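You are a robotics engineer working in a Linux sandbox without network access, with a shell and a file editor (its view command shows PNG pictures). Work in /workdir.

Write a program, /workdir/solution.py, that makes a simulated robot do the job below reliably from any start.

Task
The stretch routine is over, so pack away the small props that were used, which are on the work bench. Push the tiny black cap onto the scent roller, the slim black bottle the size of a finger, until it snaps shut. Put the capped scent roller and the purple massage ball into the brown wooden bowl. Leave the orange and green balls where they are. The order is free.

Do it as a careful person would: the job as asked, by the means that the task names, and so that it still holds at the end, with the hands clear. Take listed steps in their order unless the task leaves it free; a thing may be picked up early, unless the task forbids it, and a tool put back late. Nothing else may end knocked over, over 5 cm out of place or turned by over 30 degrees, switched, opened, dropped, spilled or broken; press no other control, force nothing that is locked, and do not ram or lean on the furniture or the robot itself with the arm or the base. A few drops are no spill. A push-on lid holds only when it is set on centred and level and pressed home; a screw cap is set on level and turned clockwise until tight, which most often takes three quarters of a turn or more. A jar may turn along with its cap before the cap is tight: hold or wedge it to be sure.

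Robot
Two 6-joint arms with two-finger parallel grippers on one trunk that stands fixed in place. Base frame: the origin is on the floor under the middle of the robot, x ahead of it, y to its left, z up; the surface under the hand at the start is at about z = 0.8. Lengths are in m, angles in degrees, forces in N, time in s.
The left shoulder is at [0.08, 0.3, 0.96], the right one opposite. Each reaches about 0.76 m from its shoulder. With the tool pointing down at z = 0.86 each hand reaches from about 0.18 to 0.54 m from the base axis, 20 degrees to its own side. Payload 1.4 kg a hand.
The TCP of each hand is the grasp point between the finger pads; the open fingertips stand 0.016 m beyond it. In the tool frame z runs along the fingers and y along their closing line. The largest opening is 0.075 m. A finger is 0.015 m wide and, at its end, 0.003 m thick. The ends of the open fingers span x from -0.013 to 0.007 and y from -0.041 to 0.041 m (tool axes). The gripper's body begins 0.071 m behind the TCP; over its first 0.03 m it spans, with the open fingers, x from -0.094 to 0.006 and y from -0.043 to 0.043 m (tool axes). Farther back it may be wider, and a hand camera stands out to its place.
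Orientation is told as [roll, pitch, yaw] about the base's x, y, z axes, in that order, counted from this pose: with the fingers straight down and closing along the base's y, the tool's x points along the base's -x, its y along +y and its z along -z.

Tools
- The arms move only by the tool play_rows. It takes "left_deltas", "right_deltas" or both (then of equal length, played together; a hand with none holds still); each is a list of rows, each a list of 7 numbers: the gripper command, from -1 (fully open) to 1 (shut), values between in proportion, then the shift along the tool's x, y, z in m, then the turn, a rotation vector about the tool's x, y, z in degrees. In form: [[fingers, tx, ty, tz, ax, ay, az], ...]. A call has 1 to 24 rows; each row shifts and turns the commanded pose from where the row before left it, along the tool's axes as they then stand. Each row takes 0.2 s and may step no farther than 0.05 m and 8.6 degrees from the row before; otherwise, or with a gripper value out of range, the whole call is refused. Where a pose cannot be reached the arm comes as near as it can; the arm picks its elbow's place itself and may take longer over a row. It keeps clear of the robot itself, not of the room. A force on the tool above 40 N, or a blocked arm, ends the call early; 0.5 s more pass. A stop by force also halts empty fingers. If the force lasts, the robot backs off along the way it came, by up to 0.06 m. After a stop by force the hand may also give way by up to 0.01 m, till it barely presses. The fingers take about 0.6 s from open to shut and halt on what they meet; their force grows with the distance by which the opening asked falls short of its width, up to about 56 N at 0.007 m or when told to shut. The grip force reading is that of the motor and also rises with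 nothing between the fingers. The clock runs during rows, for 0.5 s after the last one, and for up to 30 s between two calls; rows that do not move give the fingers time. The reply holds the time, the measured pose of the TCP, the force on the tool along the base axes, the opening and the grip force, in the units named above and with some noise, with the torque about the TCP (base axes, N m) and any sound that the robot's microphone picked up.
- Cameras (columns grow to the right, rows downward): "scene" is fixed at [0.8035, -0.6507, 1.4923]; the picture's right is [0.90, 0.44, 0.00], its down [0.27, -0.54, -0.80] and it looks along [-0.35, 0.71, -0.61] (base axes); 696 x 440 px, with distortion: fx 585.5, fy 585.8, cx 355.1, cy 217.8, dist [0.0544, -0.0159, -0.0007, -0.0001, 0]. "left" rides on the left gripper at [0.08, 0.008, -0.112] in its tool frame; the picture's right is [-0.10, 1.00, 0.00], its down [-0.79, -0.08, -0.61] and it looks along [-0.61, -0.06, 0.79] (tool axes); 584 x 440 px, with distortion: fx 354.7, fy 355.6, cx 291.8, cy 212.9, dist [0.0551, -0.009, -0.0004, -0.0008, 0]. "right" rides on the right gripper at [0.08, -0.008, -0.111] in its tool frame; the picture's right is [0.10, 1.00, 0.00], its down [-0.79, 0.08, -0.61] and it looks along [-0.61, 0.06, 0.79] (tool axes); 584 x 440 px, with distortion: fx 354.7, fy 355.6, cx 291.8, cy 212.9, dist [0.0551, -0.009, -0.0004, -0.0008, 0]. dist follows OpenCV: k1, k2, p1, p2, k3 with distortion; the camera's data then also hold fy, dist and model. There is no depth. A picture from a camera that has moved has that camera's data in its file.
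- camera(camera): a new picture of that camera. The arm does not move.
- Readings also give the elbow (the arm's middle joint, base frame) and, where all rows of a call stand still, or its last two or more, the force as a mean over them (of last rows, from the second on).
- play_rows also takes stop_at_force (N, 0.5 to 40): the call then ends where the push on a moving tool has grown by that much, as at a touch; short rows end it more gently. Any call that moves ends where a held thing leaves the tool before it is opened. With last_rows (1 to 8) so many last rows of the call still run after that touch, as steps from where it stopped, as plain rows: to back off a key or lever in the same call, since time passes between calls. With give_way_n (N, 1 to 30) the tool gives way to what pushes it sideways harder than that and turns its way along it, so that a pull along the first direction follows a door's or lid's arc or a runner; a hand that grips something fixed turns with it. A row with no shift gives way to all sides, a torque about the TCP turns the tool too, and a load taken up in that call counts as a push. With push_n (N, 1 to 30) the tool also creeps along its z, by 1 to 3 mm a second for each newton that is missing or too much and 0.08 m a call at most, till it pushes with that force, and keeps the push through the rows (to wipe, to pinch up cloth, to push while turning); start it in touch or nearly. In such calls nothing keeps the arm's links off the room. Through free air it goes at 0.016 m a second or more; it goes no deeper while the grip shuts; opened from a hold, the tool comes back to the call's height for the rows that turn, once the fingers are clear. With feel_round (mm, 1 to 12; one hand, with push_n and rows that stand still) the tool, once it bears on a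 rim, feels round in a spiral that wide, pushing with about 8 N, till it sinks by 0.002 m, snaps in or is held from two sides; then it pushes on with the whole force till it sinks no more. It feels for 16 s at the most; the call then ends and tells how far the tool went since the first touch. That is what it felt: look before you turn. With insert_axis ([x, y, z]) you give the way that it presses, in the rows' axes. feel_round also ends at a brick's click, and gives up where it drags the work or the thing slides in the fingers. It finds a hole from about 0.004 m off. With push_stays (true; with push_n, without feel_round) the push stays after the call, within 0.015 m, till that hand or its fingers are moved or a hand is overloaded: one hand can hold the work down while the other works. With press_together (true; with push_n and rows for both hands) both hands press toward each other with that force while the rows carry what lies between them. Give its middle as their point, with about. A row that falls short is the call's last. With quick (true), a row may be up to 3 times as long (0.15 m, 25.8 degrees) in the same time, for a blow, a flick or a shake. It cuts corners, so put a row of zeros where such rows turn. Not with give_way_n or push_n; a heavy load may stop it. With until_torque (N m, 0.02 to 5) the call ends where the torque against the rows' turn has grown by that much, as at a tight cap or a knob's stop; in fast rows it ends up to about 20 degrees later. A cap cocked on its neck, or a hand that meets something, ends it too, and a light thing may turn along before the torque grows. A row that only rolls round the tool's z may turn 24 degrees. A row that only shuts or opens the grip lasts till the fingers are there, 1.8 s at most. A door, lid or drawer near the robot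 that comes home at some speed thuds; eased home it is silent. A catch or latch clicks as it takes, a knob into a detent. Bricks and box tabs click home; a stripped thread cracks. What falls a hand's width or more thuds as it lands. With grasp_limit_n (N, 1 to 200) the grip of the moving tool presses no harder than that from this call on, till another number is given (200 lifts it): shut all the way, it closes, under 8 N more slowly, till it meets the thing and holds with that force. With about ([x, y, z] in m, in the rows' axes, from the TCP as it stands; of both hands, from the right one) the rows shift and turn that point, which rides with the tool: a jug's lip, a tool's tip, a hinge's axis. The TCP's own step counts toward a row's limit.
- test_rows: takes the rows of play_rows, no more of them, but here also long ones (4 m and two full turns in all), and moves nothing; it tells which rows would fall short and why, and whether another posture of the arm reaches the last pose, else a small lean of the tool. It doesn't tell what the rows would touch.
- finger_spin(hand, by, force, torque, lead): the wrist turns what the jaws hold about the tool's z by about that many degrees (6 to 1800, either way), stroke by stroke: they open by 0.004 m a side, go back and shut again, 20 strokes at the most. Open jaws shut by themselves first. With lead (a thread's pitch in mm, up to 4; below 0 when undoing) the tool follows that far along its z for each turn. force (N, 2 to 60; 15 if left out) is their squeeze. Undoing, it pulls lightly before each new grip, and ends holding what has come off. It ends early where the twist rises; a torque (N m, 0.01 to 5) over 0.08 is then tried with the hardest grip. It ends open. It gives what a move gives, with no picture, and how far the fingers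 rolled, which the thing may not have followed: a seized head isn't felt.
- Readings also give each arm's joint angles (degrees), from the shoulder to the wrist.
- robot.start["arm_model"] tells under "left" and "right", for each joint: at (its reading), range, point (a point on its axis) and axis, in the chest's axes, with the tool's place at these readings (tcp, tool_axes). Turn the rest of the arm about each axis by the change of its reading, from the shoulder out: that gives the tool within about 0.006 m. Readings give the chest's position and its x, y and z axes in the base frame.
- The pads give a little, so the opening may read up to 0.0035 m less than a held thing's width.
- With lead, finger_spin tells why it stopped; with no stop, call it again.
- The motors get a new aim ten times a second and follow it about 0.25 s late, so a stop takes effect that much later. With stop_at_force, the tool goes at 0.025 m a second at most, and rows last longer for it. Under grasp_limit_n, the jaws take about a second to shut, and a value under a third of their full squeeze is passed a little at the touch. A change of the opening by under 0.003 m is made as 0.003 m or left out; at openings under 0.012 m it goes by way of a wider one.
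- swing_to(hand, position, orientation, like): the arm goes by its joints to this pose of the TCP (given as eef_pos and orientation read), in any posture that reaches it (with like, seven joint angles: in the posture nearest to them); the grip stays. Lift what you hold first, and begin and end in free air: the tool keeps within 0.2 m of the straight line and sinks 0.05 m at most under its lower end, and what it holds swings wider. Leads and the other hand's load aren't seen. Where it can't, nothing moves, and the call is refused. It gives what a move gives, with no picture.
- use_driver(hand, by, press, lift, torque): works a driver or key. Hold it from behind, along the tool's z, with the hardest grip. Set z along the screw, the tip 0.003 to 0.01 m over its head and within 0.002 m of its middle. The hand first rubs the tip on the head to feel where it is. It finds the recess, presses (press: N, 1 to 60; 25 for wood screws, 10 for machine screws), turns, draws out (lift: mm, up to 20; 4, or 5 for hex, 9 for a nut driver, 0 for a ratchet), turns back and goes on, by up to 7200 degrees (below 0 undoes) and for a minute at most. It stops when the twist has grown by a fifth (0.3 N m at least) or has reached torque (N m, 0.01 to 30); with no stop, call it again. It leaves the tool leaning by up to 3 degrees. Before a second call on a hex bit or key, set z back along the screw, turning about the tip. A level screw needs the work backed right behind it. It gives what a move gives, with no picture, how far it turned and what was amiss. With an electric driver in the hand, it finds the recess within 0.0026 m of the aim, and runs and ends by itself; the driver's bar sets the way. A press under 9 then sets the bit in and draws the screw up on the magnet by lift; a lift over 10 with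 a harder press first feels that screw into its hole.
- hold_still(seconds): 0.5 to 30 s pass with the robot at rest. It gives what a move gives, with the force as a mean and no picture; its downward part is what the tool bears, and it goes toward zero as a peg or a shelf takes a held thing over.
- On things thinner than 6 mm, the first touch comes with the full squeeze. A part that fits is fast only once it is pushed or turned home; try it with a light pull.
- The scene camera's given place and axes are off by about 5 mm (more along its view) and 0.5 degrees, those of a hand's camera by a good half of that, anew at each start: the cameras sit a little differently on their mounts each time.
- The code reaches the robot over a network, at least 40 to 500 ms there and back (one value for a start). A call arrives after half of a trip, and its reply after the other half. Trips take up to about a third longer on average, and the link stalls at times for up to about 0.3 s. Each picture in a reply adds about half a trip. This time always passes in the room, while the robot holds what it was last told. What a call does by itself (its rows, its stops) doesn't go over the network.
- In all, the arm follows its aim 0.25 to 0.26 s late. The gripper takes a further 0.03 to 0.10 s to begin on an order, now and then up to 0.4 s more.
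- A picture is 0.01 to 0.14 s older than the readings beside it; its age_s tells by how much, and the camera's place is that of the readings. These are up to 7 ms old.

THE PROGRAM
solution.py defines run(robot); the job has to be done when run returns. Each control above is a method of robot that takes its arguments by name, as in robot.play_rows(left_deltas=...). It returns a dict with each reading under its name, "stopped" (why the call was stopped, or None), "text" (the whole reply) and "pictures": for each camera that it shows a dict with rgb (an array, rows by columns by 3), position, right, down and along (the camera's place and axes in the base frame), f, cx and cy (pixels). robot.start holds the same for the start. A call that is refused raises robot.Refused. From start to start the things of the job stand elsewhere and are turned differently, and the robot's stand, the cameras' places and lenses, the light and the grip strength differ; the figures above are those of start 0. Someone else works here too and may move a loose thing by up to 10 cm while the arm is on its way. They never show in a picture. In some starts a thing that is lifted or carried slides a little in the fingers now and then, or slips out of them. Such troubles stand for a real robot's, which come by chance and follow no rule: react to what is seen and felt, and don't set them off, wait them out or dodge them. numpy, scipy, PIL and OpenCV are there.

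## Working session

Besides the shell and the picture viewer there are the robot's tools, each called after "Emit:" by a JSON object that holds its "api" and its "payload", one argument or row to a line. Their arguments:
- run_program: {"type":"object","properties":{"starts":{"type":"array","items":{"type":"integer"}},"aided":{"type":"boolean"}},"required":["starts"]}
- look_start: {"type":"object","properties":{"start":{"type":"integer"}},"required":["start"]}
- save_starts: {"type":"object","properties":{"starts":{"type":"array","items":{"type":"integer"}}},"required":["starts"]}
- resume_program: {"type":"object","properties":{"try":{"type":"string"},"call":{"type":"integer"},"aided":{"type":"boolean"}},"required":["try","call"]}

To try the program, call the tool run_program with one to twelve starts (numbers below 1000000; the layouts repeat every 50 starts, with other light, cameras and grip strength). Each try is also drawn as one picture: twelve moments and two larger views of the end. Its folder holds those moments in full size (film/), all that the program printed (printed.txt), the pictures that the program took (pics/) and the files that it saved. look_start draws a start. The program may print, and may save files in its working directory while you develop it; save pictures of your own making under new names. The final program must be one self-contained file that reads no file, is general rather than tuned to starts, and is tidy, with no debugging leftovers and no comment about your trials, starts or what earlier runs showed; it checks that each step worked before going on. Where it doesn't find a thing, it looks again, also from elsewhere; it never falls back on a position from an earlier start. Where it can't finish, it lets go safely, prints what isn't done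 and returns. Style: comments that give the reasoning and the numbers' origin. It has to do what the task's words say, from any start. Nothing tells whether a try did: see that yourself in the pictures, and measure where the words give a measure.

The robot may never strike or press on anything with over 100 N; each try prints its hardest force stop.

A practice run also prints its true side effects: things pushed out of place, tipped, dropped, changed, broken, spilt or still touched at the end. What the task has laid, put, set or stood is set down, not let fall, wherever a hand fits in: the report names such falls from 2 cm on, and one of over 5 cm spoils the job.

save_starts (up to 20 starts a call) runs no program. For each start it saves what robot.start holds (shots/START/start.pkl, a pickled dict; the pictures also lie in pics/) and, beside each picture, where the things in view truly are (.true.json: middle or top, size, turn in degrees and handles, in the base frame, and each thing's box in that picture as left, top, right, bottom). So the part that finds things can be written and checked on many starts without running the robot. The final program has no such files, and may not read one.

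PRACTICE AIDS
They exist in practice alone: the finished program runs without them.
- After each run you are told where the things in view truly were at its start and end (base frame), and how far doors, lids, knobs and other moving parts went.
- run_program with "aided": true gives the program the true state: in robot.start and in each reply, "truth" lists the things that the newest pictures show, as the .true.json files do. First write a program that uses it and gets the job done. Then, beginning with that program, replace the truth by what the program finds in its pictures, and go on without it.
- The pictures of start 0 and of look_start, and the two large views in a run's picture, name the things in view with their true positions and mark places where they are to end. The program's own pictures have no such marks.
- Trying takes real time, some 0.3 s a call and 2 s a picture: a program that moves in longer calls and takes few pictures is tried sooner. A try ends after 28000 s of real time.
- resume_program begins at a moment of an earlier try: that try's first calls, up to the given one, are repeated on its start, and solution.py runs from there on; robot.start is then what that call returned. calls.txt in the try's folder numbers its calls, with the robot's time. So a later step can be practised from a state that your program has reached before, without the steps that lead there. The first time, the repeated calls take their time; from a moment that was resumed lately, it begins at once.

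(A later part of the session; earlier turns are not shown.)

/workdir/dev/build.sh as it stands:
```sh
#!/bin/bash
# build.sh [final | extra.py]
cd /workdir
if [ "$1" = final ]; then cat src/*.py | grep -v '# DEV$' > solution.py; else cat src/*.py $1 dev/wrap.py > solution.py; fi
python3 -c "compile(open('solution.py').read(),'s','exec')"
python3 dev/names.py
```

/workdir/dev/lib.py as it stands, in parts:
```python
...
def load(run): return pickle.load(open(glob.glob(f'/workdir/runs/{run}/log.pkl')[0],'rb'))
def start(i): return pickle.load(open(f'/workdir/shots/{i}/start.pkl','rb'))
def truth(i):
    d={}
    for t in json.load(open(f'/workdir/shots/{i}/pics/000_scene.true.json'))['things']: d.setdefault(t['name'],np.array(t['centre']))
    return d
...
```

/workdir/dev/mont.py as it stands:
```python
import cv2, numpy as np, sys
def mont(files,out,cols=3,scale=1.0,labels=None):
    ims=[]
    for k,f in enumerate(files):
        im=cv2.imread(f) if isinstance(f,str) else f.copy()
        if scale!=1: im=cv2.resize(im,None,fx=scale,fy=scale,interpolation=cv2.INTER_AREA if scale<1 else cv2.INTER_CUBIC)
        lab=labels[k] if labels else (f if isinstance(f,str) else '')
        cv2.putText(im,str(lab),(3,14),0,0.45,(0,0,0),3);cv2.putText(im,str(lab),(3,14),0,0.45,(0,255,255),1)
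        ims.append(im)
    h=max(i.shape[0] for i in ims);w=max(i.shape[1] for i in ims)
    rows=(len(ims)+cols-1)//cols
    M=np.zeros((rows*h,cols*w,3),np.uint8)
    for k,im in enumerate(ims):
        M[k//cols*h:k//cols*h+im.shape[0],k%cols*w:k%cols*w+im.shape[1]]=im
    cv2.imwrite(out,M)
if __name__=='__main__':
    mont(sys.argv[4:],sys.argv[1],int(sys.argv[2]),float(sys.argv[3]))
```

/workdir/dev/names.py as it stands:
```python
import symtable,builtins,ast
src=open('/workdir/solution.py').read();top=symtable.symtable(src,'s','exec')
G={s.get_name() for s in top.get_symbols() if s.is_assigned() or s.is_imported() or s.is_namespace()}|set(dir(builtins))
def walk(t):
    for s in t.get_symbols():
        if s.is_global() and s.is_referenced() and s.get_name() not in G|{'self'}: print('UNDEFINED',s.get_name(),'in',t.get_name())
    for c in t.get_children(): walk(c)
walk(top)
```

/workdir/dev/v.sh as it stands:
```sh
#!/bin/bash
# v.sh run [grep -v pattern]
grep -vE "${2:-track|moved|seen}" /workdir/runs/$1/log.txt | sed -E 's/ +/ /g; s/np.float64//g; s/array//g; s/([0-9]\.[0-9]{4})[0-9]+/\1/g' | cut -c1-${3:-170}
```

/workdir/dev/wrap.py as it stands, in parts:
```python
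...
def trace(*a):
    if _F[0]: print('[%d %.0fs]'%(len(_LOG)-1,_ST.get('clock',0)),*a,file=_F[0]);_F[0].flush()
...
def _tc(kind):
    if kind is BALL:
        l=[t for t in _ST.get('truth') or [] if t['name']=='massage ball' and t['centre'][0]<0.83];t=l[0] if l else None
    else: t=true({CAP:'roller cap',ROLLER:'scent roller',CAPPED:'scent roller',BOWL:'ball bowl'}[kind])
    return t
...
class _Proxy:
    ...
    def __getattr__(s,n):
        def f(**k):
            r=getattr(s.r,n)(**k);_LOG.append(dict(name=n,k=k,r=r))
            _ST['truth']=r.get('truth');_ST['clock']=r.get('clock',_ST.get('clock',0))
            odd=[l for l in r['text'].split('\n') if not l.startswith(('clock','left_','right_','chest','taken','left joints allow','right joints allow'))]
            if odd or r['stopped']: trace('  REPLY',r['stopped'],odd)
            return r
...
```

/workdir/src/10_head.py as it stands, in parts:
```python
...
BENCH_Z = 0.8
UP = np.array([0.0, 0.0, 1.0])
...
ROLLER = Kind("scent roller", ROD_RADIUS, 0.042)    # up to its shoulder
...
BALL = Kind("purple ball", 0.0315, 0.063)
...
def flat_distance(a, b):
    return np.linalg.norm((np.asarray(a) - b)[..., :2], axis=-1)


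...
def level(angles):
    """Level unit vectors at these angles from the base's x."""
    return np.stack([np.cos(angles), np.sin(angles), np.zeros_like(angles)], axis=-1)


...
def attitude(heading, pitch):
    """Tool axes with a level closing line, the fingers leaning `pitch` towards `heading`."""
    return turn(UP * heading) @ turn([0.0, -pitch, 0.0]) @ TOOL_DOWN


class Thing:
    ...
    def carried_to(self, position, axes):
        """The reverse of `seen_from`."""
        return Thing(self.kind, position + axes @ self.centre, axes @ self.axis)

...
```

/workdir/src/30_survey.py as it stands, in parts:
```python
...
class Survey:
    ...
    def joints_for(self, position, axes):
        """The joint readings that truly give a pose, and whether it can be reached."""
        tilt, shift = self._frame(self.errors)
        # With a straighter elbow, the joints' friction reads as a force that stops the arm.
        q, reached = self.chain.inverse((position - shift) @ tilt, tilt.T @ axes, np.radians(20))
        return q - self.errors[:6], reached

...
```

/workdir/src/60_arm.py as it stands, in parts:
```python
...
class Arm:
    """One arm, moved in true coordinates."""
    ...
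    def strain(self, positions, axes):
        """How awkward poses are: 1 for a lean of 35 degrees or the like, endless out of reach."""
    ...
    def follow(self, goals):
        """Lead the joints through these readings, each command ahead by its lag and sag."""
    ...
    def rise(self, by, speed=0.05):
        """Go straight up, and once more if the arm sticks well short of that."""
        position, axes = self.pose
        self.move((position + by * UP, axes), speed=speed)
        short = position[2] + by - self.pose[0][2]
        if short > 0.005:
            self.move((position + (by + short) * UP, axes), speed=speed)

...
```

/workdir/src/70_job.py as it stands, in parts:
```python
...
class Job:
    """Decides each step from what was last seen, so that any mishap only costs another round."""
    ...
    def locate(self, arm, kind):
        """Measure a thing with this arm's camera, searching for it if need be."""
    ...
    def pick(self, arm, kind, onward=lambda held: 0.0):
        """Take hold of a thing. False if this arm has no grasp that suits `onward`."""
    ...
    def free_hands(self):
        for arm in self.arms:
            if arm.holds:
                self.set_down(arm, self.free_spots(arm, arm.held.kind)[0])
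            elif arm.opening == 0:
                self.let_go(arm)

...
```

```bash
cd /workdir && dev/v.sh 016_start5 "track|moved|press|off" 170 | sed -n '38,125p'
```

```text
[46 76s] seen bowl[745. 119.] e[-9. -4.]; scent[ 491. -269.] e[-0. 1.];
[48 78s] HELD true-est [-0.7 -0.7 -0.5] tilt 0 0 z [0.853, 0.874] gap 0.0124 tied True
[48 78s] seen scent[ 491. -270.] e[-0. 0.];
[50 80s] HELD true-est [-0.3 -0.3 -0.6] tilt 0 0 z [0.851, 0.872] gap 0.0124 tied True
[50 80s] seen scent[ 491. -270.] e[0. 0.];
[52 83s] HELD true-est [-0.2 -0.5 -0.6] tilt 0 0 z [0.845, 0.866] gap 0.0124 tied True
[52 83s] seen scent[ 491. -270.] e[-0. 0.];
[54 86s] HELD true-est [-0.1 -0.5 -1.2] tilt 0 0 z [0.844, 0.865] gap 0.0124 tied True
[54 86s] seen scent[ 491. -270.] e[0. 0.];
[60 93s] REPLY None ['heard: snap']
[62 95s] HELD true-est [-0.2 -0.2 -0.2] tilt 0 0 z [0.843, 0.864] gap 0.0124 tied True
[62 95s] seen scent[ 490. -270.] e[0. 0.];
[64 97s] lifted 0.9166 0.5652 ('er cap', [0.489, -0.27, 0.864], 1, [0.854, 0.875]) ('roller', [0.489, -0.27, 0.835], 1, [0.811, 0.86])
[64 97s] handover [ 8.03 8.19 8.22 8.35 8.57 9.3 inf inf inf 11.92 inf inf inf inf inf inf inf inf inf inf] [ 0.49 -0.19 0.8 ]
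[68 104s] HELD true-est [ 1. -0.3 -8.3] tilt 0 0 z [0.818, 0.866] gap 0.0124 tied True
[68 104s] seen bowl[748. 121.] e[-6. -2.]; purple[489. -65.] e[-0. 2.];
[70 107s] HELD true-est [ 1.1 -0.3 -8.5] tilt 0 0 z [0.804, 0.852] gap 0.0124 tied True
[70 107s] seen bowl[747. 121.] e[-7. -2.]; purple[489. -65.] e[-0. 2.];
[72 110s] HELD true-est [ 0.7 0.5 -8.6] tilt 0 0 z [0.8, 0.848] gap 0.0124 tied True
[72 110s] seen bowl[747. 119.] e[-7. -4.]; purple[488. -64.] e[-1. 3.];
[72 110s] HELD true-est [ 0.7 0.5 -8.6] tilt 0 0 z [0.8, 0.848] gap 0.0124 tied True
[74 114s] ROUND ['capped scent roller', 'purple ball']
[74 114s] locate left bowl
[78 123s] seen
[79 123s] seen bowl[761. 129.] e[7. 6.];
[81 126s] seen bowl[757. 117.] e[ 3. -6.];
[81 126s] locate left capped scent roller
[84 132s] seen purple[497. -79.] e[ 8. -12.]; capped[ 499. -206.] e[ 7. -15.];
[84 132s] approach left capped scent roller (([ 493.17, -199.74, 857.63]), (7.9898))
[87 137s] seen capped[ 494. -200.] e[ 2. -9.];
[89 140s] seen capped[ 492. -198.] e[ 0. -7.];
[89 140s] approach left capped scent roller (([ 486.27, -192.53, 857.63]), (7.9848))
[92 144s] seen capped[ 493. -201.] e[ 1. -10.];
[94 148s] seen capped[ 492. -199.] e[-0. -8.];
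[97 152s] closed 0.0128
[98 152s] held [20.65 0.17 19.47] [-0.87 -0. -0.49]
[98 152s] HELD true-est [ 0.1 6.4 -8.6] tilt 0 0 z [0.8, 0.848] gap 0.0128 tied True
[99 152s] HELD true-est [-0.1 6.3 -8.6] tilt 0 0 z [0.8, 0.848] gap 0.0128 tied True
[99 152s] seen
[99 152s] locate left bowl
[104 163s] HELD true-est [ -8. 2.7 -10. ] tilt 43 43 z [0.865, 0.911] gap 0.0128 tied True
[104 163s] seen bowl[756. 120.] e[ 2. -3.];
[104 163s] lay fall 0.0250 19.5608
[104 163s] approach left bowl (([697.03, 114.48, 864.56]), (19.5608))
[107 170s] HELD true-est [-4.9 7.5 -9.6] tilt 17 17 z [0.866, 0.916] gap 0.0128 tied True
[107 170s] seen bowl[763. 114.] e[ 9. -9.];
[107 170s] lay fall 0.0368 33.7423
[107 170s] approach left bowl (([705.87, 133.91, 868.72]), (33.7423))
[111 179s] HELD true-est [-7.4 -1.8 -6.6] tilt 51 51 z [0.888, 0.932] gap 0.0128 tied True
[111 179s] seen bowl[760. 117.] e[ 6. -6.];
[113 184s] HELD true-est [-7. -1.4 -6.4] tilt 51 51 z [0.826, 0.87] gap 0.0128 tied True
[113 184s] seen bowl[757. 115.] e[ 3. -8.];
[113 184s] HELD true-est [-7. -1.4 -6.4] tilt 51 51 z [0.826, 0.87] gap 0.0128 tied True
[115 188s] locate left bowl
[118 194s] seen bowl[759. 118.] e[ 5. -5.];
[118 194s] ROUND ['purple ball']
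[118 194s] locate left bowl
[121 198s] seen bowl[760. 117.] e[ 6. -6.];
[121 198s] locate left purple ball
[124 203s] seen purple[493. -77.] e[ 4. -10.];
[124 203s] approach left purple ball (([491.11, -74.31, 827.52]), (1.3670))
[127 208s] seen purple[492. -77.] e[ 3. -10.];
[129 213s] seen purple[493. -78.] e[ 4. -11.];
[132 218s] closed 0.0576
[133 218s] held [-1.81 -0.02 -0.32] [-0.65 0. -0.76]
[133 218s] HELD true-est [-4. 10.6 -0.5] tilt 0 0 z [0.8, 0.863] gap 0.0576 tied True
[134 218s] HELD true-est [-4. 10.4 -0.5] tilt 0 0 z [0.8, 0.863] gap 0.0576 tied True
[134 218s] seen
[134 218s] locate left bowl
[138 227s] HELD true-est [-7.4 1.5 -2.5] tilt 22 22 z [0.88, 0.971] gap 0.0576 tied True
[138 227s] seen bowl[762. 113.] e[ 8. -10.];
[138 227s] lay fall None inf
[138 227s] approach left bowl None
[138 227s] SETBACK the bowl is out of reach
[138 227s] ROUND ['purple ball']
[138 227s] lay fall 0.0008 -0.0054
[142 236s] HELD true-est [-2.9 2.5 2.3] tilt 48 48 z [0.8, 0.907] gap 0.0572 tied True
[142 236s] seen
[144 239s] HELD true-est [-3.6 2.7 2.6] tilt 48 48 z [0.786, 0.893] gap 0.0572 tied True
[144 239s] seen
[146 241s] HELD true-est [-2.8 2.3 2.4] tilt 48 49 z [0.777, 0.885] gap 0.0572 tied True
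[146 241s] seen
[146 241s] HELD true-est [-2.8 2.3 2.4] tilt 48 49 z [0.777, 0.885] gap 0.0572 tied True
[148 247s] locate left bowl
[152 256s] seen bowl[758. 118.] e[ 4. -5.]; purple[489. 129.] e[ 3. -4.];
[152 256s] locate left purple ball
[154 258s] seen bowl[755. 118.] e[ 1. -5.]; purple[489. 128.] e[ 3. -5.];
[154 258s] approach left purple ball (([484.44, 129.45, 829.24]), (0.1876))
```

```bash
cd /workdir && dev/v.sh 016_start32 "track|moved|press|off" 170 | head -40
```

```text
[0 0s] seen scent[ 656. -240.] e[3. 4.]; bowl[570. 112.] e[-1. 5.]; purple[ 435. -157.] e[7. 3.];
[0 0s] ROUND ['cap', 'purple ball']
[0 0s] locate right scent roller
[5 10s] seen scent[ 655. -241.] e[2. 3.];
[5 10s] locate right cap
[6 10s] seen scent[ 656. -240.] e[3. 4.]; bowl[570. 112.] e[-1. 5.]; purple[ 435. -157.] e[7. 3.];
[8 15s] seen cap[ 450. -220.] e[-0. 0.]; purple[ 428. -160.] e[0. 0.];
[10 18s] seen cap[ 450. -220.] e[-0. -0.]; purple[ 427. -158.] e[-1. 2.];
[10 18s] relocate scent roller [ 0.43 -0.03 0.8 ]
[10 18s] locate right scent roller
[12 22s] seen scent[ 653. -244.] e[0. 0.];
[12 22s] approach right scent roller (([ 647.37, -243.93, 839.8 ]), (2.2168))
[15 29s] seen scent[ 653. -245.] e[ 0. -1.];
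[17 33s] seen scent[ 653. -244.] e[ 0. -0.];
[20 38s] closed 0.0129
[21 38s] held [ 4.96 -0.2 19.25] [-0.57 0. -0.82]
[21 38s] HELD true-est [-0.8 0.2 3. ] tilt 0 0 z [0.8, 0.848] gap 0.0129 tied True
[25 48s] HELD true-est [-0.5 -0.1 3. ] tilt 0 0 z [0.817, 0.865] gap 0.0129 tied True
[25 48s] seen bowl[566. 102.] e[-5. -5.];
[27 51s] HELD true-est [-0.9 0.3 3.2] tilt 0 0 z [0.804, 0.852] gap 0.0129 tied True
[27 51s] seen
[29 54s] HELD true-est [-0.1 0.1 2.7] tilt 0 0 z [0.8, 0.848] gap 0.0129 tied True
[29 54s] seen cap[432. -29.] e[-18. 191.]; bowl[571. 115.] e[0. 8.];
[29 54s] HELD true-est [-0.1 0.1 2.7] tilt 0 0 z [0.8, 0.848] gap 0.0129 tied True
[31 59s] ROUND ['cap', 'purple ball']
[31 59s] locate right scent roller
[33 62s] seen bowl[567. 103.] e[-4. -4.]; purple[ 430. -160.] e[2. 0.]; cap[431. -30.] e[-19. 190.]; scent[431. -30.] e[-0. -0.];
[33 62s] locate right cap
[35 65s] seen bowl[567. 103.] e[-4. -4.]; purple[ 429. -160.] e[ 1. -0.]; cap[431. -30.] e[-19. 190.]; scent[431. -30.] e[-0. -0.];
[35 65s] approach right cap None
[35 65s] relocate cap [ 0.47 -0.09 0.8 ]
[35 65s] locate right cap
[37 68s] seen bowl[567. 103.] e[-4. -4.]; purple[ 430. -160.] e[ 2. -0.]; cap[431. -30.] e[-19. 190.]; scent[431. -30.] e[ 0. -0.];
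[37 68s] approach right cap None
[37 68s] SETBACK the cap is out of reach
[37 68s] ROUND ['cap', 'purple ball']
[37 68s] locate right scent roller
[39 71s] seen bowl[567. 103.] e[-4. -4.]; purple[ 430. -160.] e[ 2. -0.]; cap[431. -30.] e[-19. 190.]; scent[431. -30.] e[ 0. -0.];
[39 71s] locate right cap
[41 73s] seen bowl[567. 103.] e[-4. -4.]; purple[ 430. -160.] e[2. 0.]; cap[431. -30.] e[-19. 190.]; scent[431. -30.] e[ 0. -0.];
```

```bash
cd /workdir/dev && cat > t25.py <<'EOF'
from lib import *
import lib
class R: pass
r=R();r.start=start(0);L=Arm(r,'left')
print(L.base,L.chain.lengths,L.chain.shoulder,L.chain.wrist,np.degrees(L.chain.low),np.degrees(L.chain.high))
for h in (0.04,0.06,0.09,0.12):
  out=[]
  for p in range(20,91,10):
    rs=np.arange(.5,.9,.002)
    pos=L.base*[1,1,0]+rs[:,None]*level(np.array(-.2))+UP*(BENCH_Z+h)
    ax=np.tile(attitude(-.2,np.radians(p)),(len(rs),1,1))
    ok=L.joints_for(pos,ax)[1]; ok2=np.isfinite(L.strain(pos,ax))
    out.append('%d:%.3f/%.3f'%(p,rs[ok].max(),rs[ok2].max()))
  print(h,*out)
print(sorted((round(float(flat_distance(truth(i)['ball bowl'],L.base)),3),i) for i in range(40))[-12:])
print(sorted((round(float(flat_distance(truth(i)['massage ball'],L.base)),3),i) for i in range(40))[-8:])
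EOF
python3 t25.py; python3 t9.py; cd ..; dev/v.sh 016_start24 "track|moved|press|off" 170 | grep -B6 -A2 -m3 "lay fall"
```

```text
[0.06 0.3  0.92] [0.26 0.25 0.07] (np.float64(0.020000249998437525), np.float64(0.04090000000000005)) [-0.04 -0.   -0.17] [-148.  -88.    2.  -88.    2. -118.] [173. 118. 175.  88. 178. 118.]
0.04 20:0.554/0.538 30:0.596/0.584 40:0.640/0.632 50:0.678/0.674 60:0.712/0.712 70:0.738/0.738 80:0.754/0.754 90:0.762/0.762
0.06 20:0.548/0.530 30:0.592/0.578 40:0.634/0.624 50:0.674/0.670 60:0.710/0.708 70:0.738/0.738 80:0.756/0.756 90:0.764/0.764
0.09 20:0.538/0.516 30:0.582/0.564 40:0.628/0.612 50:0.668/0.660 60:0.706/0.700 70:0.734/0.734 80:0.756/0.756 90:0.766/0.766
0.12 20:0.526/0.500 30:0.572/0.548 40:0.618/0.598 50:0.660/0.648 60:0.698/0.692 70:0.730/0.728 80:0.754/0.754 90:0.768/0.768
[(0.624, 10), (0.627, 21), (0.63, 13), (0.633, 2), (0.651, 27), (0.654, 33), (0.656, 20), (0.661, 19), (0.689, 9), (0.69, 18), (0.716, 5), (0.76, 24)]
[(0.585, 14), (0.589, 32), (0.603, 15), (0.605, 3), (0.614, 27), (0.691, 20), (0.694, 33), (0.707, 39)]
5 rol 0.72 c7 l60 b21 | lay c14 l60 b39 | ball c1 l30 b49 -> c8 l60 b36 [22. 15.] 0.72
8 rol 0.62 c1 l40 b43 | lay c7 l30 b47 | ball c0 l5 b54 -> c3 l50 b57 [16.  0.] 0.61
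18 rol 0.68 c3 l55 b42 | lay c11 l50 b40 | ball c0 l0 b53 -> c5 l60 b34 [19.  0.] 0.69
24 rol 0.57 c1 l30 b47 | lay c18 l60 b28 | ball c1 l30 b48 -> c18 l60 b24 [25. 23.] 0.76
31 rol 0.57 c1 l30 b46 | lay c7 l30 b47 | ball c0 l5 b54 -> c3 l50 b57 [16.  0.] 0.61
39 rol 0.64 c2 l45 b41 | lay c7 l30 b45 | ball NONE -> c3 l50 b56 [16.  0.] 0.61
[96 166s] HELD true-est [ 2.2 -4.1 -9.1] tilt 0 0 z [0.8, 0.848] gap 0.013 tied True
[97 166s] HELD true-est [ 2.2 -4.2 -9.1] tilt 0 0 z [0.8, 0.848] gap 0.013 tied True
[97 166s] seen
[97 166s] locate left bowl
[101 176s] HELD true-est [ -3.6 0.7 -10.4] tilt 38 38 z [0.88, 0.93] gap 0.013 tied True
[101 176s] seen bowl[788. 99.] e[-4. 3.];
[101 176s] lay fall 0.0256 18.5481
[101 176s] approach left bowl (([729.7 , 94.54, 863.47]), (18.5481))
[104 183s] HELD true-est [ 3.2 0.7 -11.2] tilt 17 17 z [0.868, 0.92] gap 0.013 tied False
[104 183s] seen bowl[798. 93.] e[ 6. -3.];
[104 183s] lay fall 0.0252 20.5072
[104 183s] approach left bowl (([738.9 , 88.65, 863.01]), (20.5072))
[108 189s] HELD true-est [ 2.8 -0.2 -11. ] tilt 17 17 z [0.868, 0.919] gap 0.013 tied True
--
[127 224s] HELD true-est [-4.6 1.9 -2.5] tilt 0 0 z [0.797, 0.861] gap 0.0574 tied True
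[128 224s] HELD true-est [-4.7 0.9 -2.5] tilt 1 0 z [0.797, 0.861] gap 0.0574 tied True
[128 224s] seen
[128 224s] locate left bowl
[131 232s] HELD true-est [-4.7 0.9 -1.8] tilt 9 8 z [0.903, 0.978] gap 0.0574 tied True
[131 232s] seen bowl[789. 100.] e[-3. 4.];
[131 232s] lay fall 0.0300 24.7938
[131 232s] approach left bowl (([735.96, 100.98, 862.73]), (24.7938))
[134 239s] HELD true-est [-3.9 1.9 -5.7] tilt 29 30 z [0.882, 0.978] gap 0.0574 tied False
```

```bash
cd /workdir && dev/v.sh 016_start5 "track|moved|press|off" 170 | sed -n '125,400p' | grep -E "capped|SETB|lay fall|REPLY" | head -32; dev/v.sh 016_start5 "track|press|off" 170 | grep -B14 -A3 -m1 "blocked"
```

```text
[168 280s] lay fall None inf
[168 280s] SETBACK the bowl is out of reach
[168 280s] lay fall 0.0014 -0.7886
[199 331s] seen capped LYING[739. 143.] e[10. 5.]; bowl[761. 129.] e[7. 6.];
[202 337s] lay fall None inf
[202 337s] SETBACK the bowl is out of reach
[202 337s] lay fall 0.0014 -0.5430
[203 342s] REPLY stopped in row 11 (left hand): the arm was blocked; the commanded pose is now the measured one ['stops so far: 1', 'stopped in row 11 (left hand): the ar
[203 342s] SETBACK the left arm stopped: stopped in row 11 (left hand): the arm was blocked; the commanded pose is now the measured one
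[203 342s] lay fall 0.0014 -0.5430
[204 344s] REPLY None ['stops so far: 1']
[205 346s] REPLY None ['stops so far: 1']
[206 346s] seen capped LYING[ 936. -640.] e[ 207. -778.]; bowl[757. 117.] e[ 3. -6.];
[207 349s] REPLY None ['stops so far: 1']
[209 353s] REPLY None ['stops so far: 1']
[211 354s] REPLY None ['stops so far: 1']
[212 357s] REPLY None ['stops so far: 1']
[213 360s] REPLY None ['stops so far: 1']
[214 362s] REPLY None ['stops so far: 1']
[216 362s] seen capped LYING[739. 143.] e[10. 5.]; bowl[761. 129.] e[7. 6.]; purple[523. 124.] e[4. 1.];
[217 366s] REPLY None ['stops so far: 1']
[218 368s] REPLY None ['stops so far: 1']
[220 372s] REPLY None ['stops so far: 1']
[221 375s] REPLY None ['stops so far: 1']
[223 378s] REPLY None ['stops so far: 1']
[224 380s] REPLY None ['stops so far: 1']
[226 386s] REPLY None ['stops so far: 1']
[228 389s] REPLY None ['stops so far: 1']
[229 390s] REPLY None ['stops so far: 1']
[230 392s] REPLY None ['stops so far: 1']
[232 392s] lay fall None inf
[232 392s] SETBACK the bowl is out of reach
[197 331s] moved [-24.4 2.5 -13. ] q [ 7. 56. 34. 81. 91. -4.] F 1.5
[198 331s] HELD true-est [-10.5 3. -4.4] tilt 73 8 z [0.884, 0.966] gap 0.0568 tied True
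[198 331s] seen
[199 331s] seen capped LYING[739. 143.] e[10. 5.]; bowl[761. 129.] e[7. 6.];
[200 335s] moved [-0.7 -0.3 0.8] q [19. 55. 36. 79. 90. -5.] F -1.4
[201 337s] moved [-26.2 10. -11.4] q [19. 55. 36. 79. 90. -5.] F -2.0
[202 337s] SLID [5.07 0.19 0.37]
[202 337s] HELD true-est [-7.1 5.3 -1.5] tilt 72 0 z [0.89, 0.974] gap 0.0568 tied True
[202 337s] seen bowl[761. 119.] e[ 7. -4.];
[202 337s] lay fall None inf
[202 337s] approach left bowl None
[202 337s] SETBACK the bowl is out of reach
[202 337s] ROUND ['purple ball']
[202 337s] lay fall 0.0014 -0.5430
[203 342s] REPLY stopped in row 11 (left hand): the arm was blocked; the commanded pose is now the measured one ['stops so far: 1', 'stopped in row 11 (left hand): the ar
[203 342s] SETBACK the left arm stopped: stopped in row 11 (left hand): the arm was blocked; the commanded pose is now the measured one
[203 342s] ROUND ['purple ball']
[203 342s] lay fall 0.0014 -0.5430
```

```bash
cd /workdir && sed -i "s/'left joints allow','right joints allow'/'left joints allow','right joints allow','stops so far'/" dev/wrap.py && dev/v.sh 016_start5 "track|press|off|stops so far: 1'\]" 170 | grep -E "^\[(18[5-9]|19[0-7]|20[3-9]) " ; cd dev; python3 - <<'EOF'
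from lib import *
L=load('016_start5')
for k in (200,201,203):
    print(k,np.array(L[k]['k']['left_deltas'])[:12]*[1,1e3,1e3,1e3,1,1,1]);print(L[k]['r']['text'][:900] if k!=200 else '')
EOF
```

```text
[185 310s] seen bowl[756. 116.] e[ 2. -7.]; purple[479. 137.] e[ 4. -4.];
[185 310s] approach left purple ball (([474.7 , 138.19, 829.65]), (0.1635))
[186 313s] moved [ 1.1 -0.2 2.5] q [20. 53. 45. 80. 91. 1.] F 1.5
[187 313s] seen bowl[755. 116.] e[ 1. -7.]; purple[480. 136.] e[ 5. -5.];
[188 318s] moved [ 0.3 -0.8 1.7] q [20. 54. 58. 66. 91. 2.] F 1.3
[189 318s] seen purple[480. 137.] e[ 5. -4.];
[190 320s] moved [-0.3 0. 1.1] q [20. 54. 59. 65. 91. 1.] F 1.5
[192 323s] closed 0.0572
[193 323s] held [-6.87 -0.19 -4.57] [-0.17 -0. -0.99]
[193 323s] HELD true-est [-5.2 5.2 -2.5] tilt 68 0 z [0.786, 0.872] gap 0.0572 tied True
[194 323s] HELD true-est [-5.3 5.2 -2.3] tilt 68 0 z [0.786, 0.872] gap 0.0572 tied True
[194 323s] seen
[194 323s] locate left bowl
[195 326s] moved [-2. 0. -1.8] q [20. 55. 55. 70. 91. 1.] F -1.9
[196 329s] moved [-0.2 -0.6 2.7] q [ 7. 57. 33. 81. 90. -4.] F 1.8
[197 331s] moved [-24.4 2.5 -13. ] q [ 7. 56. 34. 81. 91. -4.] F 1.5
[203 342s] REPLY stopped in row 11 (left hand): the arm was blocked; the commanded pose is now the measured one ['stops so far: 1', 'stopped in row 11 (left hand): the ar
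[203 342s] SETBACK the left arm stopped: stopped in row 11 (left hand): the arm was blocked; the commanded pose is now the measured one
[203 342s] ROUND ['purple ball']
[203 342s] lay fall 0.0014 -0.5430
[204 344s] moved [12.4 -3.7 14. ] q [ 20. 28. 112. -4. 90. -4.] F -0.2
[205 346s] moved [11.8 -5.2 14.3] q [ 20. 29. 113. -6. 89. -4.] F 0.6
[206 346s] HELD true-est [-6.9 6.4 -1.3] tilt 100 34 z [0.818, 0.912] gap 0.0568 tied True
[206 346s] seen capped LYING[ 936. -640.] e[ 207. -778.]; bowl[757. 117.] e[ 3. -6.];
[207 349s] moved [12.1 -4. 16.3] q [ 20. 33. 110. -7. 89. -4.] F -0.5
[208 349s] HELD true-est [-7.5 6.7 -0.8] tilt 100 34 z [0.804, 0.898] gap 0.0568 tied True
[208 349s] seen bowl[759. 117.] e[ 5. -6.];
[209 353s] moved [11.6 -4.6 15.5] q [ 20. 36. 106. -6. 90. -4.] F 0.0
200 [[  1.    -0.3   -7.    -9.     0.28  -0.59   1.02]
 [  1.    -0.6   -9.    -0.1    0.2   -0.03   1.47]
 [  1.    -1.6  -14.1    0.     0.59  -0.22   1.71]
 [  1.    -1.9  -15.9   -1.7    0.4   -0.38   2.03]
 [  1.    -1.7  -16.7    0.     0.44  -0.17   2.13]
 [  1.    -1.9  -15.9   -1.4    0.41  -0.34   2.02]
 [  1.    -1.5  -13.3    0.1    0.31  -0.13   1.7 ]
 [  1.    -1.1   -9.4    0.1    0.31  -0.12   1.18]
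 [  1.    -0.7   -3.4   -1.5    0.07  -0.19   0.4 ]
 [  1.    -0.    -0.     0.    -0.     0.    -0.  ]]

201 [[ 1.    2.8   1.    7.    0.23  1.08 -0.06]
 [ 1.    0.1   0.8  -0.   -0.27  0.02  0.  ]
 [ 1.   -0.   -0.1  -0.   -0.07  0.01 -0.39]
 [ 1.   -0.5   0.2   0.1  -0.09 -0.11 -0.08]
 [ 1.    0.    0.3  -0.1  -0.07  0.    0.  ]
 [ 1.    0.   -0.1   0.   -0.   -0.   -0.12]
 [ 1.    0.    0.2   0.   -0.07  0.01  0.  ]
 [ 1.    0.   -0.    0.   -0.   -0.    0.  ]]
clock: 337.2
left_eef_pos: [0.5137, 0.1439, 0.9247]
left_orientation: [0.6, -10.0, -24.0]
left_contact_force: [-3.3, 1.3, -2.0]
left_moment: [0.0, 0.03, 0.0]
left_finger_gap: 0.0568
left_finger_force: 27.9
left_joint angles: [19.3, 54.6, 0.0, 36.3, 79.1, 89.8, -4.6]
left_elbow: [0.282, 0.222, 1.1129]
right_eef_pos: [0.3034, -0.4316, 0.9517]
right_orientation: [-1.0, 0.5, -30.0]
right_contact_force: [0.1, -0.2, -1.0]
right_moment: [-0.01, -0.01, -0.01]
right_finger_gap: 0.0752
right_finger_force: 0.1
right_joint angles: [-28.1, 11.4, 0.0, 98.6, 70.5, 91.0, 1.9]
right_elbow: [0.1241, -0.3341, 1.2189]
left joints allow a turn about the tool's z of: [110.0, -120.0]
chest position: [0.0, -0.0001, 0.9601]
chest axes: [[1.0, 0.0, 0.0], [0.0, 1.0, 0.0], [0.0, 0.0, 1.0]]
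203 [[ 1.   -3.3   0.1  -4.7   0.35 -1.59  0.15]
 [ 1.   -5.9  -1.6   9.9  -0.13 -2.3   0.25]
 [ 1.   -6.3  -1.   15.6  -0.   -3.71  0.11]
 [ 1.   -2.2  -1.   17.8  -0.31 -4.56 -0.22]
 [ 1.    4.   -1.5  16.2  -0.22 -4.95  0.16]
 [ 1.    9.8  -1.8  11.6  -0.3  -4.93  0.05]
 [ 1.   13.3  -2.1   5.5  -0.17 -4.52  0.14]
 [ 1.   12.4  -1.8  -1.   -0.21 -3.7   0.03]
 [ 1.    7.4  -1.3  -5.   -0.07 -2.51  0.08]
 [ 1.    2.8  -0.2  -2.2  -0.07 -0.92  0.01]
 [ 1.   -0.   -0.   -0.   -0.   -0.   -0.  ]]
clock: 341.8
left_eef_pos: [0.5015, 0.1429, 0.8319]
left_orientation: [3.4, -43.6, -25.7]
left_contact_force: [-6.7, 2.8, -0.8]
left_moment: [-0.06, -0.12, 0.0]
left_finger_gap: 0.0568
left_finger_force: 28.1
left_joint angles: [19.8, 26.8, 0.0, 116.3, -6.8, 89.3, -4.3]
left_elbow: [0.191, 0.253, 1.1961]
right_eef_pos: [0.3035, -0.4316, 0.9517]
right_orientation: [-1.0, 0.5, -30.0]
right_contact_force: [0.8, 0.8, 0.3]
right_moment: [0.0, -0.01, 0.05]
right_finger_gap: 0.0752
right_finger_force: 0.1
right_joint angles: [-28.1, 11.4, 0.0, 98.6, 70.5, 91.0, 1.9]
right_elbow: [0.1241, -0.3341, 1.2189]
left joints allow a turn about the tool's z of: [110.0, -120.0]
chest position: [0.0, -0.0001, 0.9601]
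chest axes: [[1.0, 0.0, 0.0], [0.0, 1.0, 0.0], [0.0, 0.0, 1.0]]
stops so far: 1
stopped in row 11 (left hand): the arm was blocked; the commanded pose is now the measured one
```

```bash
cd /workdir/dev; python3 - <<'EOF'
from lib import *
L=load('016_start5')
rows=L[203]['k']['left_deltas'];print(rows[-2:])
print([t for t in L[203]['r']['truth'] if t['name']=='massage ball'])
print(np.array(L[204]['k']['left_deltas'])*[1,1e3,1e3,1e3,1,1,1],L[204]['r']['left_eef_pos'])
open('/workdir/solution.py','w').write('''
import numpy as np
ROWS=%r
def show(n,r):
    print(n,r['clock'],r['left_eef_pos'],r['left_orientation'],r['left_joint angles'],r['left_contact_force'],r['stopped'],[t['centre'] for t in r.get('truth',[]) if t['name']=='massage ball'][:1])
def run(robot):
    Z=[1,0,0,0,0,0,0]
    show('a',robot.play_rows(left_deltas=ROWS))
    show('z',robot.play_rows(left_deltas=[Z]*3))
    show('up',robot.play_rows(left_deltas=[[1,-.001,0,-.001,0,0,0]]*3))
    r=robot.play_rows(left_deltas=[[1,-.005,0,-.005,0,0,0]]*4);show('up',r)
    print(robot.test_rows(left_deltas=[Z])['text'])
    show('sw',robot.swing_to(hand='left',position=r['left_eef_pos'],orientation=r['left_orientation']))
    show('z',robot.play_rows(left_deltas=[Z]*3))
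'''%rows)
EOF
sed -n '200,206p' ../runs/016_start5/calls.txt | cut -c1-100
```

```text
[[1.0, 0.0028, -0.0002, -0.0022, -0.0651, -0.9224, 0.012], [1.0, -0.0, -0.0, -0.0, -0.0, -0.0, -0.0]]
[{'name': 'massage ball', 'centre': [0.453, 0.151, 0.833], 'size': [0.063, 0.063, 0.063], 'yaw': 35.0, 'tilt': 95, 'foot_top_z': [0.789, 0.877]}]
[[ 1.   -9.7  -1.1   1.5   0.06 -1.25  0.2 ]
 [ 1.    0.7  -0.4   1.   -0.12  0.72  0.09]
 [ 1.    0.6  -1.2   1.    0.15  0.7   0.09]
 [ 1.    0.3  -0.3   0.5  -0.    0.32  0.04]
 [ 1.   -0.   -0.    0.   -0.   -0.   -0.  ]] [0.5148, 0.1358, 0.8412]
200 335.0 s play_rows
201 337.2 s play_rows
202 337.3 s camera
203 341.8 s play_rows
204 343.7 s play_rows
205 345.6 s play_rows
206 345.7 s camera
```

Emit:
{"api": "resume_program", "payload": {
  "try": "016_start5",
  "call": 202,
  "aided": true
}}

```text
start 5: the program ran to its end; ended at 346 s after 7 calls; force stops 0; side effects: massage ball purple is still touched; picture: runs/017_start5/film.png
truly, at the start (base frame, m): scent roller middle [0.743, -0.074, 0.824], turned 49.0 degrees; massage ball middle [0.489, -0.067, 0.831], turned -92.0 degrees; ball bowl middle [0.754, 0.123, 0.828], turned -90.0 degrees; roller cap middle [0.5, -0.17, 0.81], turned 0.0 degrees; add key middle [0.631, -0.355, 0.859], slid to -0.0 (shut 0.0, open 0.002); hold timer middle [0.625, -0.395, 0.829], turned -90.0 degrees; start key middle [0.631, -0.395, 0.859], slid to -0.0 (shut 0.0, open 0.002); clear key middle [0.631, -0.435, 0.859], slid to -0.0 (shut 0.0, open 0.002); strap ring middle [0.597, -0.495, 0.802], turned 0.0 degrees; sponge middle [0.725, -0.375, 0.816]; yoga block middle [0.715, 0.435, 0.838], turned -9.0 degrees; mat spray trigger middle [0.81, -0.369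, 0.98], turned to -0.0 degrees (shut 0.0, open 20.0)
truly, at the end (base frame, m): scent roller middle [0.729, 0.138, 0.813], turned 153.0 degrees; massage ball middle [0.479, 0.136, 0.883], turned 35.0 degrees; ball bowl middle [0.754, 0.123, 0.828], turned -90.0 degrees; middle bench drawer middle [0.55, 0.0, 0.668], slid to 0.0 (shut 0.0, open 0.36); roller cap middle [0.742, 0.164, 0.813], turned 153.0 degrees; strap ring middle [0.597, -0.495, 0.802], turned 0.0 degrees; clear key middle [0.631, -0.435, 0.859], slid to -0.0 (shut 0.0, open 0.002); start key middle [0.631, -0.395, 0.859], slid to -0.0 (shut 0.0, open 0.002); hold timer middle [0.625, -0.395, 0.829], turned -90.0 degrees; add key middle [0.631, -0.355, 0.859], slid to -0.0 (shut 0.0, open 0.002); sponge middle [0.725, -0.375, 0.816]
truly, parts that move: add key slides from 0 (shut) to 2 (open) mm: -0 at the start, -0 to -0 on the way, -0 at the end; start key slides from 0 (shut) to 2 (open) mm: -0 at the start, -0 to -0 on the way, -0 at the end; clear key slides from 0 (shut) to 2 (open) mm: -0 at the start, -0 to -0 on the way, -0 at the end; mat spray trigger turns from 0 (shut) to 20 (open) degrees: -0 at the start, -0 to -0 on the way, -0 at the end; middle bench drawer slides from 0 (shut) to 360 (open) mm: 0 at the start, 0 to 0 on the way, 0 at the end
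a 340.2 [0.508, 0.1403, 0.8375] [3.3, -44.6, -25.7] [19.7, 27.0, 0.0, 115.1, -6.8, 89.1, -4.3] [-0.3, 1.1, -3.5] None [[0.45, 0.153, 0.829]]
z 341.4 [0.4973, 0.1439, 0.8296] [2.9, -41.7, -25.5] [19.7, 27.0, 0.0, 115.4, -4.1, 89.1, -4.3] [-3.3, 2.9, -2.2] None [[0.48, 0.142, 0.859]]
up 342.6 [0.4993, 0.1413, 0.8332] [2.9, -41.7, -25.7] [20.0, 27.0, 0.0, 114.3, -3.1, 89.1, -4.3] [-1.2, 1.3, -2.9] None [[0.482, 0.139, 0.862]]
up 343.9 [0.4996, 0.1379, 0.858] [2.8, -41.4, -26.0] [20.3, 24.2, 0.0, 111.6, 2.8, 89.1, -4.2] [-0.8, 0.7, -4.0] None [[0.482, 0.135, 0.886]]
every row is in reach
sw 344.8 [0.4971, 0.1405, 0.8565] [2.8, -40.6, -25.8] [20.2, 24.1, 0.0, 111.6, 3.6, 89.1, -4.3] [3.3, -0.3, 0.7] None [[0.48, 0.136, 0.884]]
z 346.0 [0.4958, 0.1399, 0.8555] [2.8, -40.4, -25.9] [20.2, 24.1, 0.0, 111.7, 3.6, 89.1, -4.3] [1.0, -0.7, 0.0] None [[0.479, 0.136, 0.883]]
```

```bash
cd /workdir/dev; python3 - <<'EOF'
from lib import *
L=load('016_start5')
rows=L[203]['k']['left_deltas']
open('/workdir/solution.py','w').write('''
import numpy as np,time
from scipy.spatial.transform import Rotation as R
ROWS=np.array(%r)
def show(n,r):
    print(n,r['clock'],r['left_joint angles'],r['left_contact_force'],r['stopped'],[t['centre'] for t in r.get('truth',[]) if t['name']=='massage ball'][:1],r.get('heard',''))
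def rev(rows):
    return np.array([[1,*(-R.from_rotvec(r[4:],degrees=True).inv().apply(r[1:4])),*(-r[4:])] for r in rows[::-1]])
def slow(rows): return np.repeat(rows*[2,1,1,1,1,1,1]/2,2,axis=0)
def run(robot):
    def go(n,rows):
        show(n,robot.play_rows(left_deltas=np.array(rows).tolist()))
        for i in range(4): show(' ',robot.camera(camera='left'))
    go('half',ROWS[:6])
    go('back',rev(ROWS[:6]))
    go('slow',slow(ROWS))
    go('back',rev(slow(ROWS)))
    go('fast',ROWS)
'''%rows)
EOF
```

```text
(no output)
```

Emit:
{"api": "resume_program", "payload": {
  "try": "016_start5",
  "call": 202,
  "aided": true
}}

```text
start 5: the program crashed; ended at 340 s after 2 calls; force stops 0; side effects: massage ball purple is still touched; picture: runs/018_start5/film.png
truly, at the start (base frame, m): scent roller middle [0.743, -0.074, 0.824], turned 49.0 degrees; massage ball middle [0.489, -0.067, 0.831], turned -92.0 degrees; ball bowl middle [0.754, 0.123, 0.828], turned -90.0 degrees; roller cap middle [0.5, -0.17, 0.81], turned 0.0 degrees; add key middle [0.631, -0.355, 0.859], slid to -0.0 (shut 0.0, open 0.002); hold timer middle [0.625, -0.395, 0.829], turned -90.0 degrees; start key middle [0.631, -0.395, 0.859], slid to -0.0 (shut 0.0, open 0.002); clear key middle [0.631, -0.435, 0.859], slid to -0.0 (shut 0.0, open 0.002); strap ring middle [0.597, -0.495, 0.802], turned 0.0 degrees; sponge middle [0.725, -0.375, 0.816]; yoga block middle [0.715, 0.435, 0.838], turned -9.0 degrees; mat spray trigger middle [0.81, -0.369, 0.98], turned to -0.0 degrees (shut 0.0, open 20.0)
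truly, at the end (base frame, m): scent roller middle [0.729, 0.138, 0.813], turned 153.0 degrees; massage ball middle [0.476, 0.145, 0.837], turned 31.0 degrees; ball bowl middle [0.754, 0.123, 0.828], turned -90.0 degrees; middle bench drawer middle [0.55, 0.0, 0.668], slid to 0.0 (shut 0.0, open 0.36); roller cap middle [0.742, 0.164, 0.813], turned 153.0 degrees; strap ring middle [0.597, -0.495, 0.802], turned 0.0 degrees; clear key middle [0.631, -0.435, 0.859], slid to -0.0 (shut 0.0, open 0.002); start key middle [0.631, -0.395, 0.859], slid to -0.0 (shut 0.0, open 0.002); hold timer middle [0.625, -0.395, 0.829], turned -90.0 degrees; add key middle [0.631, -0.355, 0.859], slid to -0.0 (shut 0.0, open 0.002); sponge middle [0.725, -0.375, 0.816]
truly, parts that move: add key slides from 0 (shut) to 2 (open) mm: -0 at the start, -0 to -0 on the way, -0 at the end; start key slides from 0 (shut) to 2 (open) mm: -0 at the start, -0 to -0 on the way, -0 at the end; clear key slides from 0 (shut) to 2 (open) mm: -0 at the start, -0 to -0 on the way, -0 at the end; mat spray trigger turns from 0 (shut) to 20 (open) degrees: -0 at the start, -0 to -0 on the way, -0 at the end; middle bench drawer slides from 0 (shut) to 360 (open) mm: 0 at the start, 0 to 0 on the way, 0 at the end
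half 339.6 [19.6, 36.4, 0.0, 88.5, 24.5, 89.3, -4.3] [-9.1, 4.5, -1.4] stopped in row 6 (left hand): the arm was blocked; the commanded pose is now the measured one [[0.471, 0.146, 0.833]] 
Traceback (most recent call last):
  File "solution.py", line 14, in run
    go('half',ROWS[:6])
    ~~^^^^^^^^^^^^^^^^^
  File "solution.py", line 13, in go
    for i in range(4): show(' ',robot.camera(camera='left'))
                       ~~~~^^^^^^^^^^^^^^^^^^^^^^^^^^^^^^^^^
  File "solution.py", line 6, in show
    print(n,r['clock'],r['left_joint angles'],r['left_contact_force'],r['stopped'],[t['centre'] for t in r.get('truth',[]) if t['name']=='massage ball'][:1],r.get('heard',''))
            ~^^^^^^^^^
KeyError: 'clock'
```

```bash
cd /workdir; sed -i "s/print(n,r\['clock'\],r\['left_joint angles'\],r\['left_contact_force'\],r\['stopped'\],/print(n,*[r.get(k,'') for k in ('clock','left_eef_pos','left_joint angles','left_contact_force')],(r['stopped'] or '')[:17],/" solution.py; tail -16 solution.py | head -3 | cut -c1-200
```

```text
from scipy.spatial.transform import Rotation as R
ROWS=np.array([[1.0, -0.0033, 0.0001, -0.0047, 0.3476, -1.5878, 0.1517], [1.0, -0.0059, -0.0016, 0.0099, -0.1272, -2.2993, 0.2457], [1.0, -0.0063, -0.001, 0.0156, -0.0022, -3.7078, 0.1089], [1.0, -0.0
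def show(n,r):
```

Emit:
{"api": "resume_program", "payload": {
  "try": "016_start5",
  "call": 202,
  "aided": true
}}

```text
start 5: the program ran to its end; ended at 356 s after 25 calls; force stops 0; side effects: massage ball purple is still touched; picture: runs/019_start5/film.png
truly, at the start (base frame, m): scent roller middle [0.743, -0.074, 0.824], turned 49.0 degrees; massage ball middle [0.489, -0.067, 0.831], turned -92.0 degrees; ball bowl middle [0.754, 0.123, 0.828], turned -90.0 degrees; roller cap middle [0.5, -0.17, 0.81], turned 0.0 degrees; add key middle [0.631, -0.355, 0.859], slid to -0.0 (shut 0.0, open 0.002); hold timer middle [0.625, -0.395, 0.829], turned -90.0 degrees; start key middle [0.631, -0.395, 0.859], slid to -0.0 (shut 0.0, open 0.002); clear key middle [0.631, -0.435, 0.859], slid to -0.0 (shut 0.0, open 0.002); strap ring middle [0.597, -0.495, 0.802], turned 0.0 degrees; sponge middle [0.725, -0.375, 0.816]; yoga block middle [0.715, 0.435, 0.838], turned -9.0 degrees; mat spray trigger middle [0.81, -0.369, 0.98], turned to -0.0 degrees (shut 0.0, open 20.0)
truly, at the end (base frame, m): scent roller middle [0.729, 0.138, 0.813], turned 153.0 degrees; massage ball middle [0.453, 0.154, 0.831], turned 34.0 degrees; ball bowl middle [0.754, 0.123, 0.828], turned -90.0 degrees; middle bench drawer middle [0.55, 0.0, 0.668], slid to 0.0 (shut 0.0, open 0.36); roller cap middle [0.742, 0.164, 0.813], turned 153.0 degrees; strap ring middle [0.597, -0.495, 0.802], turned 0.0 degrees; clear key middle [0.631, -0.435, 0.859], slid to -0.0 (shut 0.0, open 0.002); start key middle [0.631, -0.395, 0.859], slid to -0.0 (shut 0.0, open 0.002); hold timer middle [0.625, -0.395, 0.829], turned -90.0 degrees; add key middle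 [0.631, -0.355, 0.859], slid to -0.0 (shut 0.0, open 0.002); sponge middle [0.725, -0.375, 0.816]
truly, parts that move: add key slides from 0 (shut) to 2 (open) mm: -0 at the start, -0 to -0 on the way, -0 at the end; start key slides from 0 (shut) to 2 (open) mm: -0 at the start, -0 to -0 on the way, -0 at the end; clear key slides from 0 (shut) to 2 (open) mm: -0 at the start, -0 to -0 on the way, -0 at the end; mat spray trigger turns from 0 (shut) to 20 (open) degrees: -0 at the start, -0 to -0 on the way, -0 at the end; middle bench drawer slides from 0 (shut) to 360 (open) mm: 0 at the start, 0 to 0 on the way, 0 at the end
half 339.6 [0.528, 0.1346, 0.8519] [19.6, 36.4, 0.0, 88.5, 24.5, 89.3, -4.3] [-9.1, 4.5, -1.4] stopped in row 6  [[0.471, 0.146, 0.833]] 
       [[0.473, 0.146, 0.835]] 
       [[0.477, 0.144, 0.838]] 
       [[0.482, 0.142, 0.843]] 
       [[0.485, 0.141, 0.846]] 
back 341.9 [0.5093, 0.1471, 0.9143] [19.2, 56.9, 0.0, 34.5, 81.3, 90.0, -4.6] [7.4, -1.6, 2.2]  [[0.52, 0.131, 0.959]] 
       [[0.521, 0.131, 0.958]] 
       [[0.521, 0.131, 0.954]] 
       [[0.52, 0.131, 0.952]] 
       [[0.52, 0.131, 0.952]] 
slow 347.3 [0.4978, 0.1426, 0.8238] [19.9, 28.4, 0.0, 113.8, -2.7, 89.3, -4.1] [4.1, -1.0, -2.3]  [[0.481, 0.14, 0.852]] 
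       [[0.481, 0.14, 0.852]] 
       [[0.481, 0.14, 0.852]] 
       [[0.481, 0.14, 0.852]] 
       [[0.481, 0.14, 0.852]] 
back 352.8 [0.5119, 0.1449, 0.9202] [19.4, 55.5, 0.0, 35.7, 79.9, 90.1, -4.4] [-0.1, 0.3, -0.7]  [[0.508, 0.136, 0.947]] 
       [[0.508, 0.136, 0.947]] 
       [[0.507, 0.136, 0.945]] 
       [[0.503, 0.137, 0.94]] 
       [[0.501, 0.138, 0.937]] 
fast 356.0 [0.5109, 0.1413, 0.8381] [19.6, 27.1, 0.0, 115.0, -7.4, 89.3, -4.3] [-2.2, 1.2, -0.1]  [[0.452, 0.154, 0.829]] 
       [[0.452, 0.154, 0.829]] 
       [[0.452, 0.154, 0.829]] 
       [[0.451, 0.154, 0.829]] 
       [[0.451, 0.154, 0.83]]
```

```bash
cd /workdir; cat > dev/x_lag.py <<'EOF'


def run(robot):
    job = Job(robot)
    for arm, kind in ((job.arms[1], ROLLER), (job.arms[0], BALL)):
        job.locate(arm, kind)
        job.pick(arm, kind)
        arm.rise(0.08)
        trace('test_rows keys', list(robot.test_rows(left_deltas=[[1, 0, 0, 0, 0, 0, 0]])))
        def err():
            return ((np.array(_tc(kind)['centre']) - arm.held.carried_to(*arm.pose).centre) * 1e3).round()
        def go(q, n):
            q0 = arm.joints
            t = np.linspace(0, 1, n + 1)[1:]
            try:
                arm.follow([q0 + (np.radians(q) - q0) * s * s * (3 - 2 * s) for s in t])
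            except Setback as e:
                trace(e)
            out = [err()]
            q1 = arm.joints
            for i in range(3):
                arm.reply = robot.hold_still(seconds=0.5)
                out.append(err())
            trace('GO', q, n, *out, np.degrees(q1 - arm.joints).round(1))
        A, B, C, D = [0, 25, 95, 15, 90, 0], [0, 48, 37, 50, 90, 0], [0, 25, 95, 55, 90, 0], [0, 35, 60, 40, 90, 0]
        E = [0, 0, 125, 10, 90, 0]
        F = [30, 25, 95, 15, 90, 0]
        go(A, 20)
        for n in (8, 16):
            for q in (B, C, D, E, F)[:5 if n == 8 else 1]:
                go(q, n); go(A, n)
        job.free_hands()
EOF
dev/build.sh dev/x_lag.py
```

```text
(no output)
```

Emit:
{"api": "run_program", "payload": {
  "starts": [0],
  "aided": true
}}

```text
start 0: the program ran to its end; ended at 241 s after 151 calls; force stops 0; side effects: none; picture: runs/020_start0/film.png
truly, at the start (base frame, m): scent roller middle [0.55, -0.236, 0.824], turned 177.0 degrees; massage ball middle [0.339, 0.073, 0.831], turned -151.0 degrees; ball bowl middle [0.621, 0.145, 0.828], turned 44.0 degrees; add key middle [0.581, -0.305, 0.859], slid to -0.0 (shut 0.0, open 0.002); hold timer middle [0.575, -0.345, 0.829], turned -90.0 degrees; roller cap middle [0.45, -0.12, 0.81], turned 0.0 degrees; sponge middle [0.675, -0.325, 0.816]; yoga block middle [0.665, 0.485, 0.838], turned -9.0 degrees; mat spray trigger middle [0.76, -0.319, 0.98], turned to -0.0 degrees (shut 0.0, open 20.0); stretch strap middle [0.731, -0.499, 0.819], its own corners [[0.568, -0.465, 0.802], [0.761, -0.52, 0.801], [0.761, -0.52, 0.841], [0.568, -0.425, 0.802]], 21% lying open; mat spray middle [0.79, -0.315, 0.912], turned 8.0 degrees
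truly, at the end (base frame, m): scent roller middle [0.449, -0.05, 0.824], turned -153.0 degrees; massage ball middle [0.369, 0.013, 0.831], turned -158.0 degrees; ball bowl middle [0.621, 0.145, 0.828], turned 44.0 degrees; roller cap middle [0.45, -0.12, 0.81], turned 0.0 degrees; strap ring middle [0.547, -0.445, 0.802], turned 0.0 degrees; clear key middle [0.581, -0.385, 0.859], slid to -0.0 (shut 0.0, open 0.002); start key middle [0.581, -0.345, 0.859], slid to -0.0 (shut 0.0, open 0.002); hold timer middle [0.575, -0.345, 0.829], turned -90.0 degrees; add key middle [0.581, -0.305, 0.859], slid to -0.0 (shut 0.0, open 0.002); sponge middle [0.675, -0.325, 0.816]; right bench drawer middle [0.5, -0.697, 0.668], slid to 0.0 (shut 0.0, open 0.36)
truly, parts that move: add key slides from 0 (shut) to 2 (open) mm: -0 at the start, -0 to -0 on the way, -0 at the end; mat spray trigger turns from 0 (shut) to 20 (open) degrees: -0 at the start, -0 to -0 on the way, -0 at the end; clear key slides from 0 (shut) to 2 (open) mm: -0 at the start, -0 to -0 on the way, -0 at the end; start key slides from 0 (shut) to 2 (open) mm: -0 at the start, -0 to -0 on the way, -0 at the end; middle bench drawer slides from 0 (shut) to 360 (open) mm: 0 at the start, 0 to 0 on the way, 0 at the end; right bench drawer slides from 0 (shut) to 360 (open) mm: 0 at the start, 0 to 0 on the way, 0 at the end
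```

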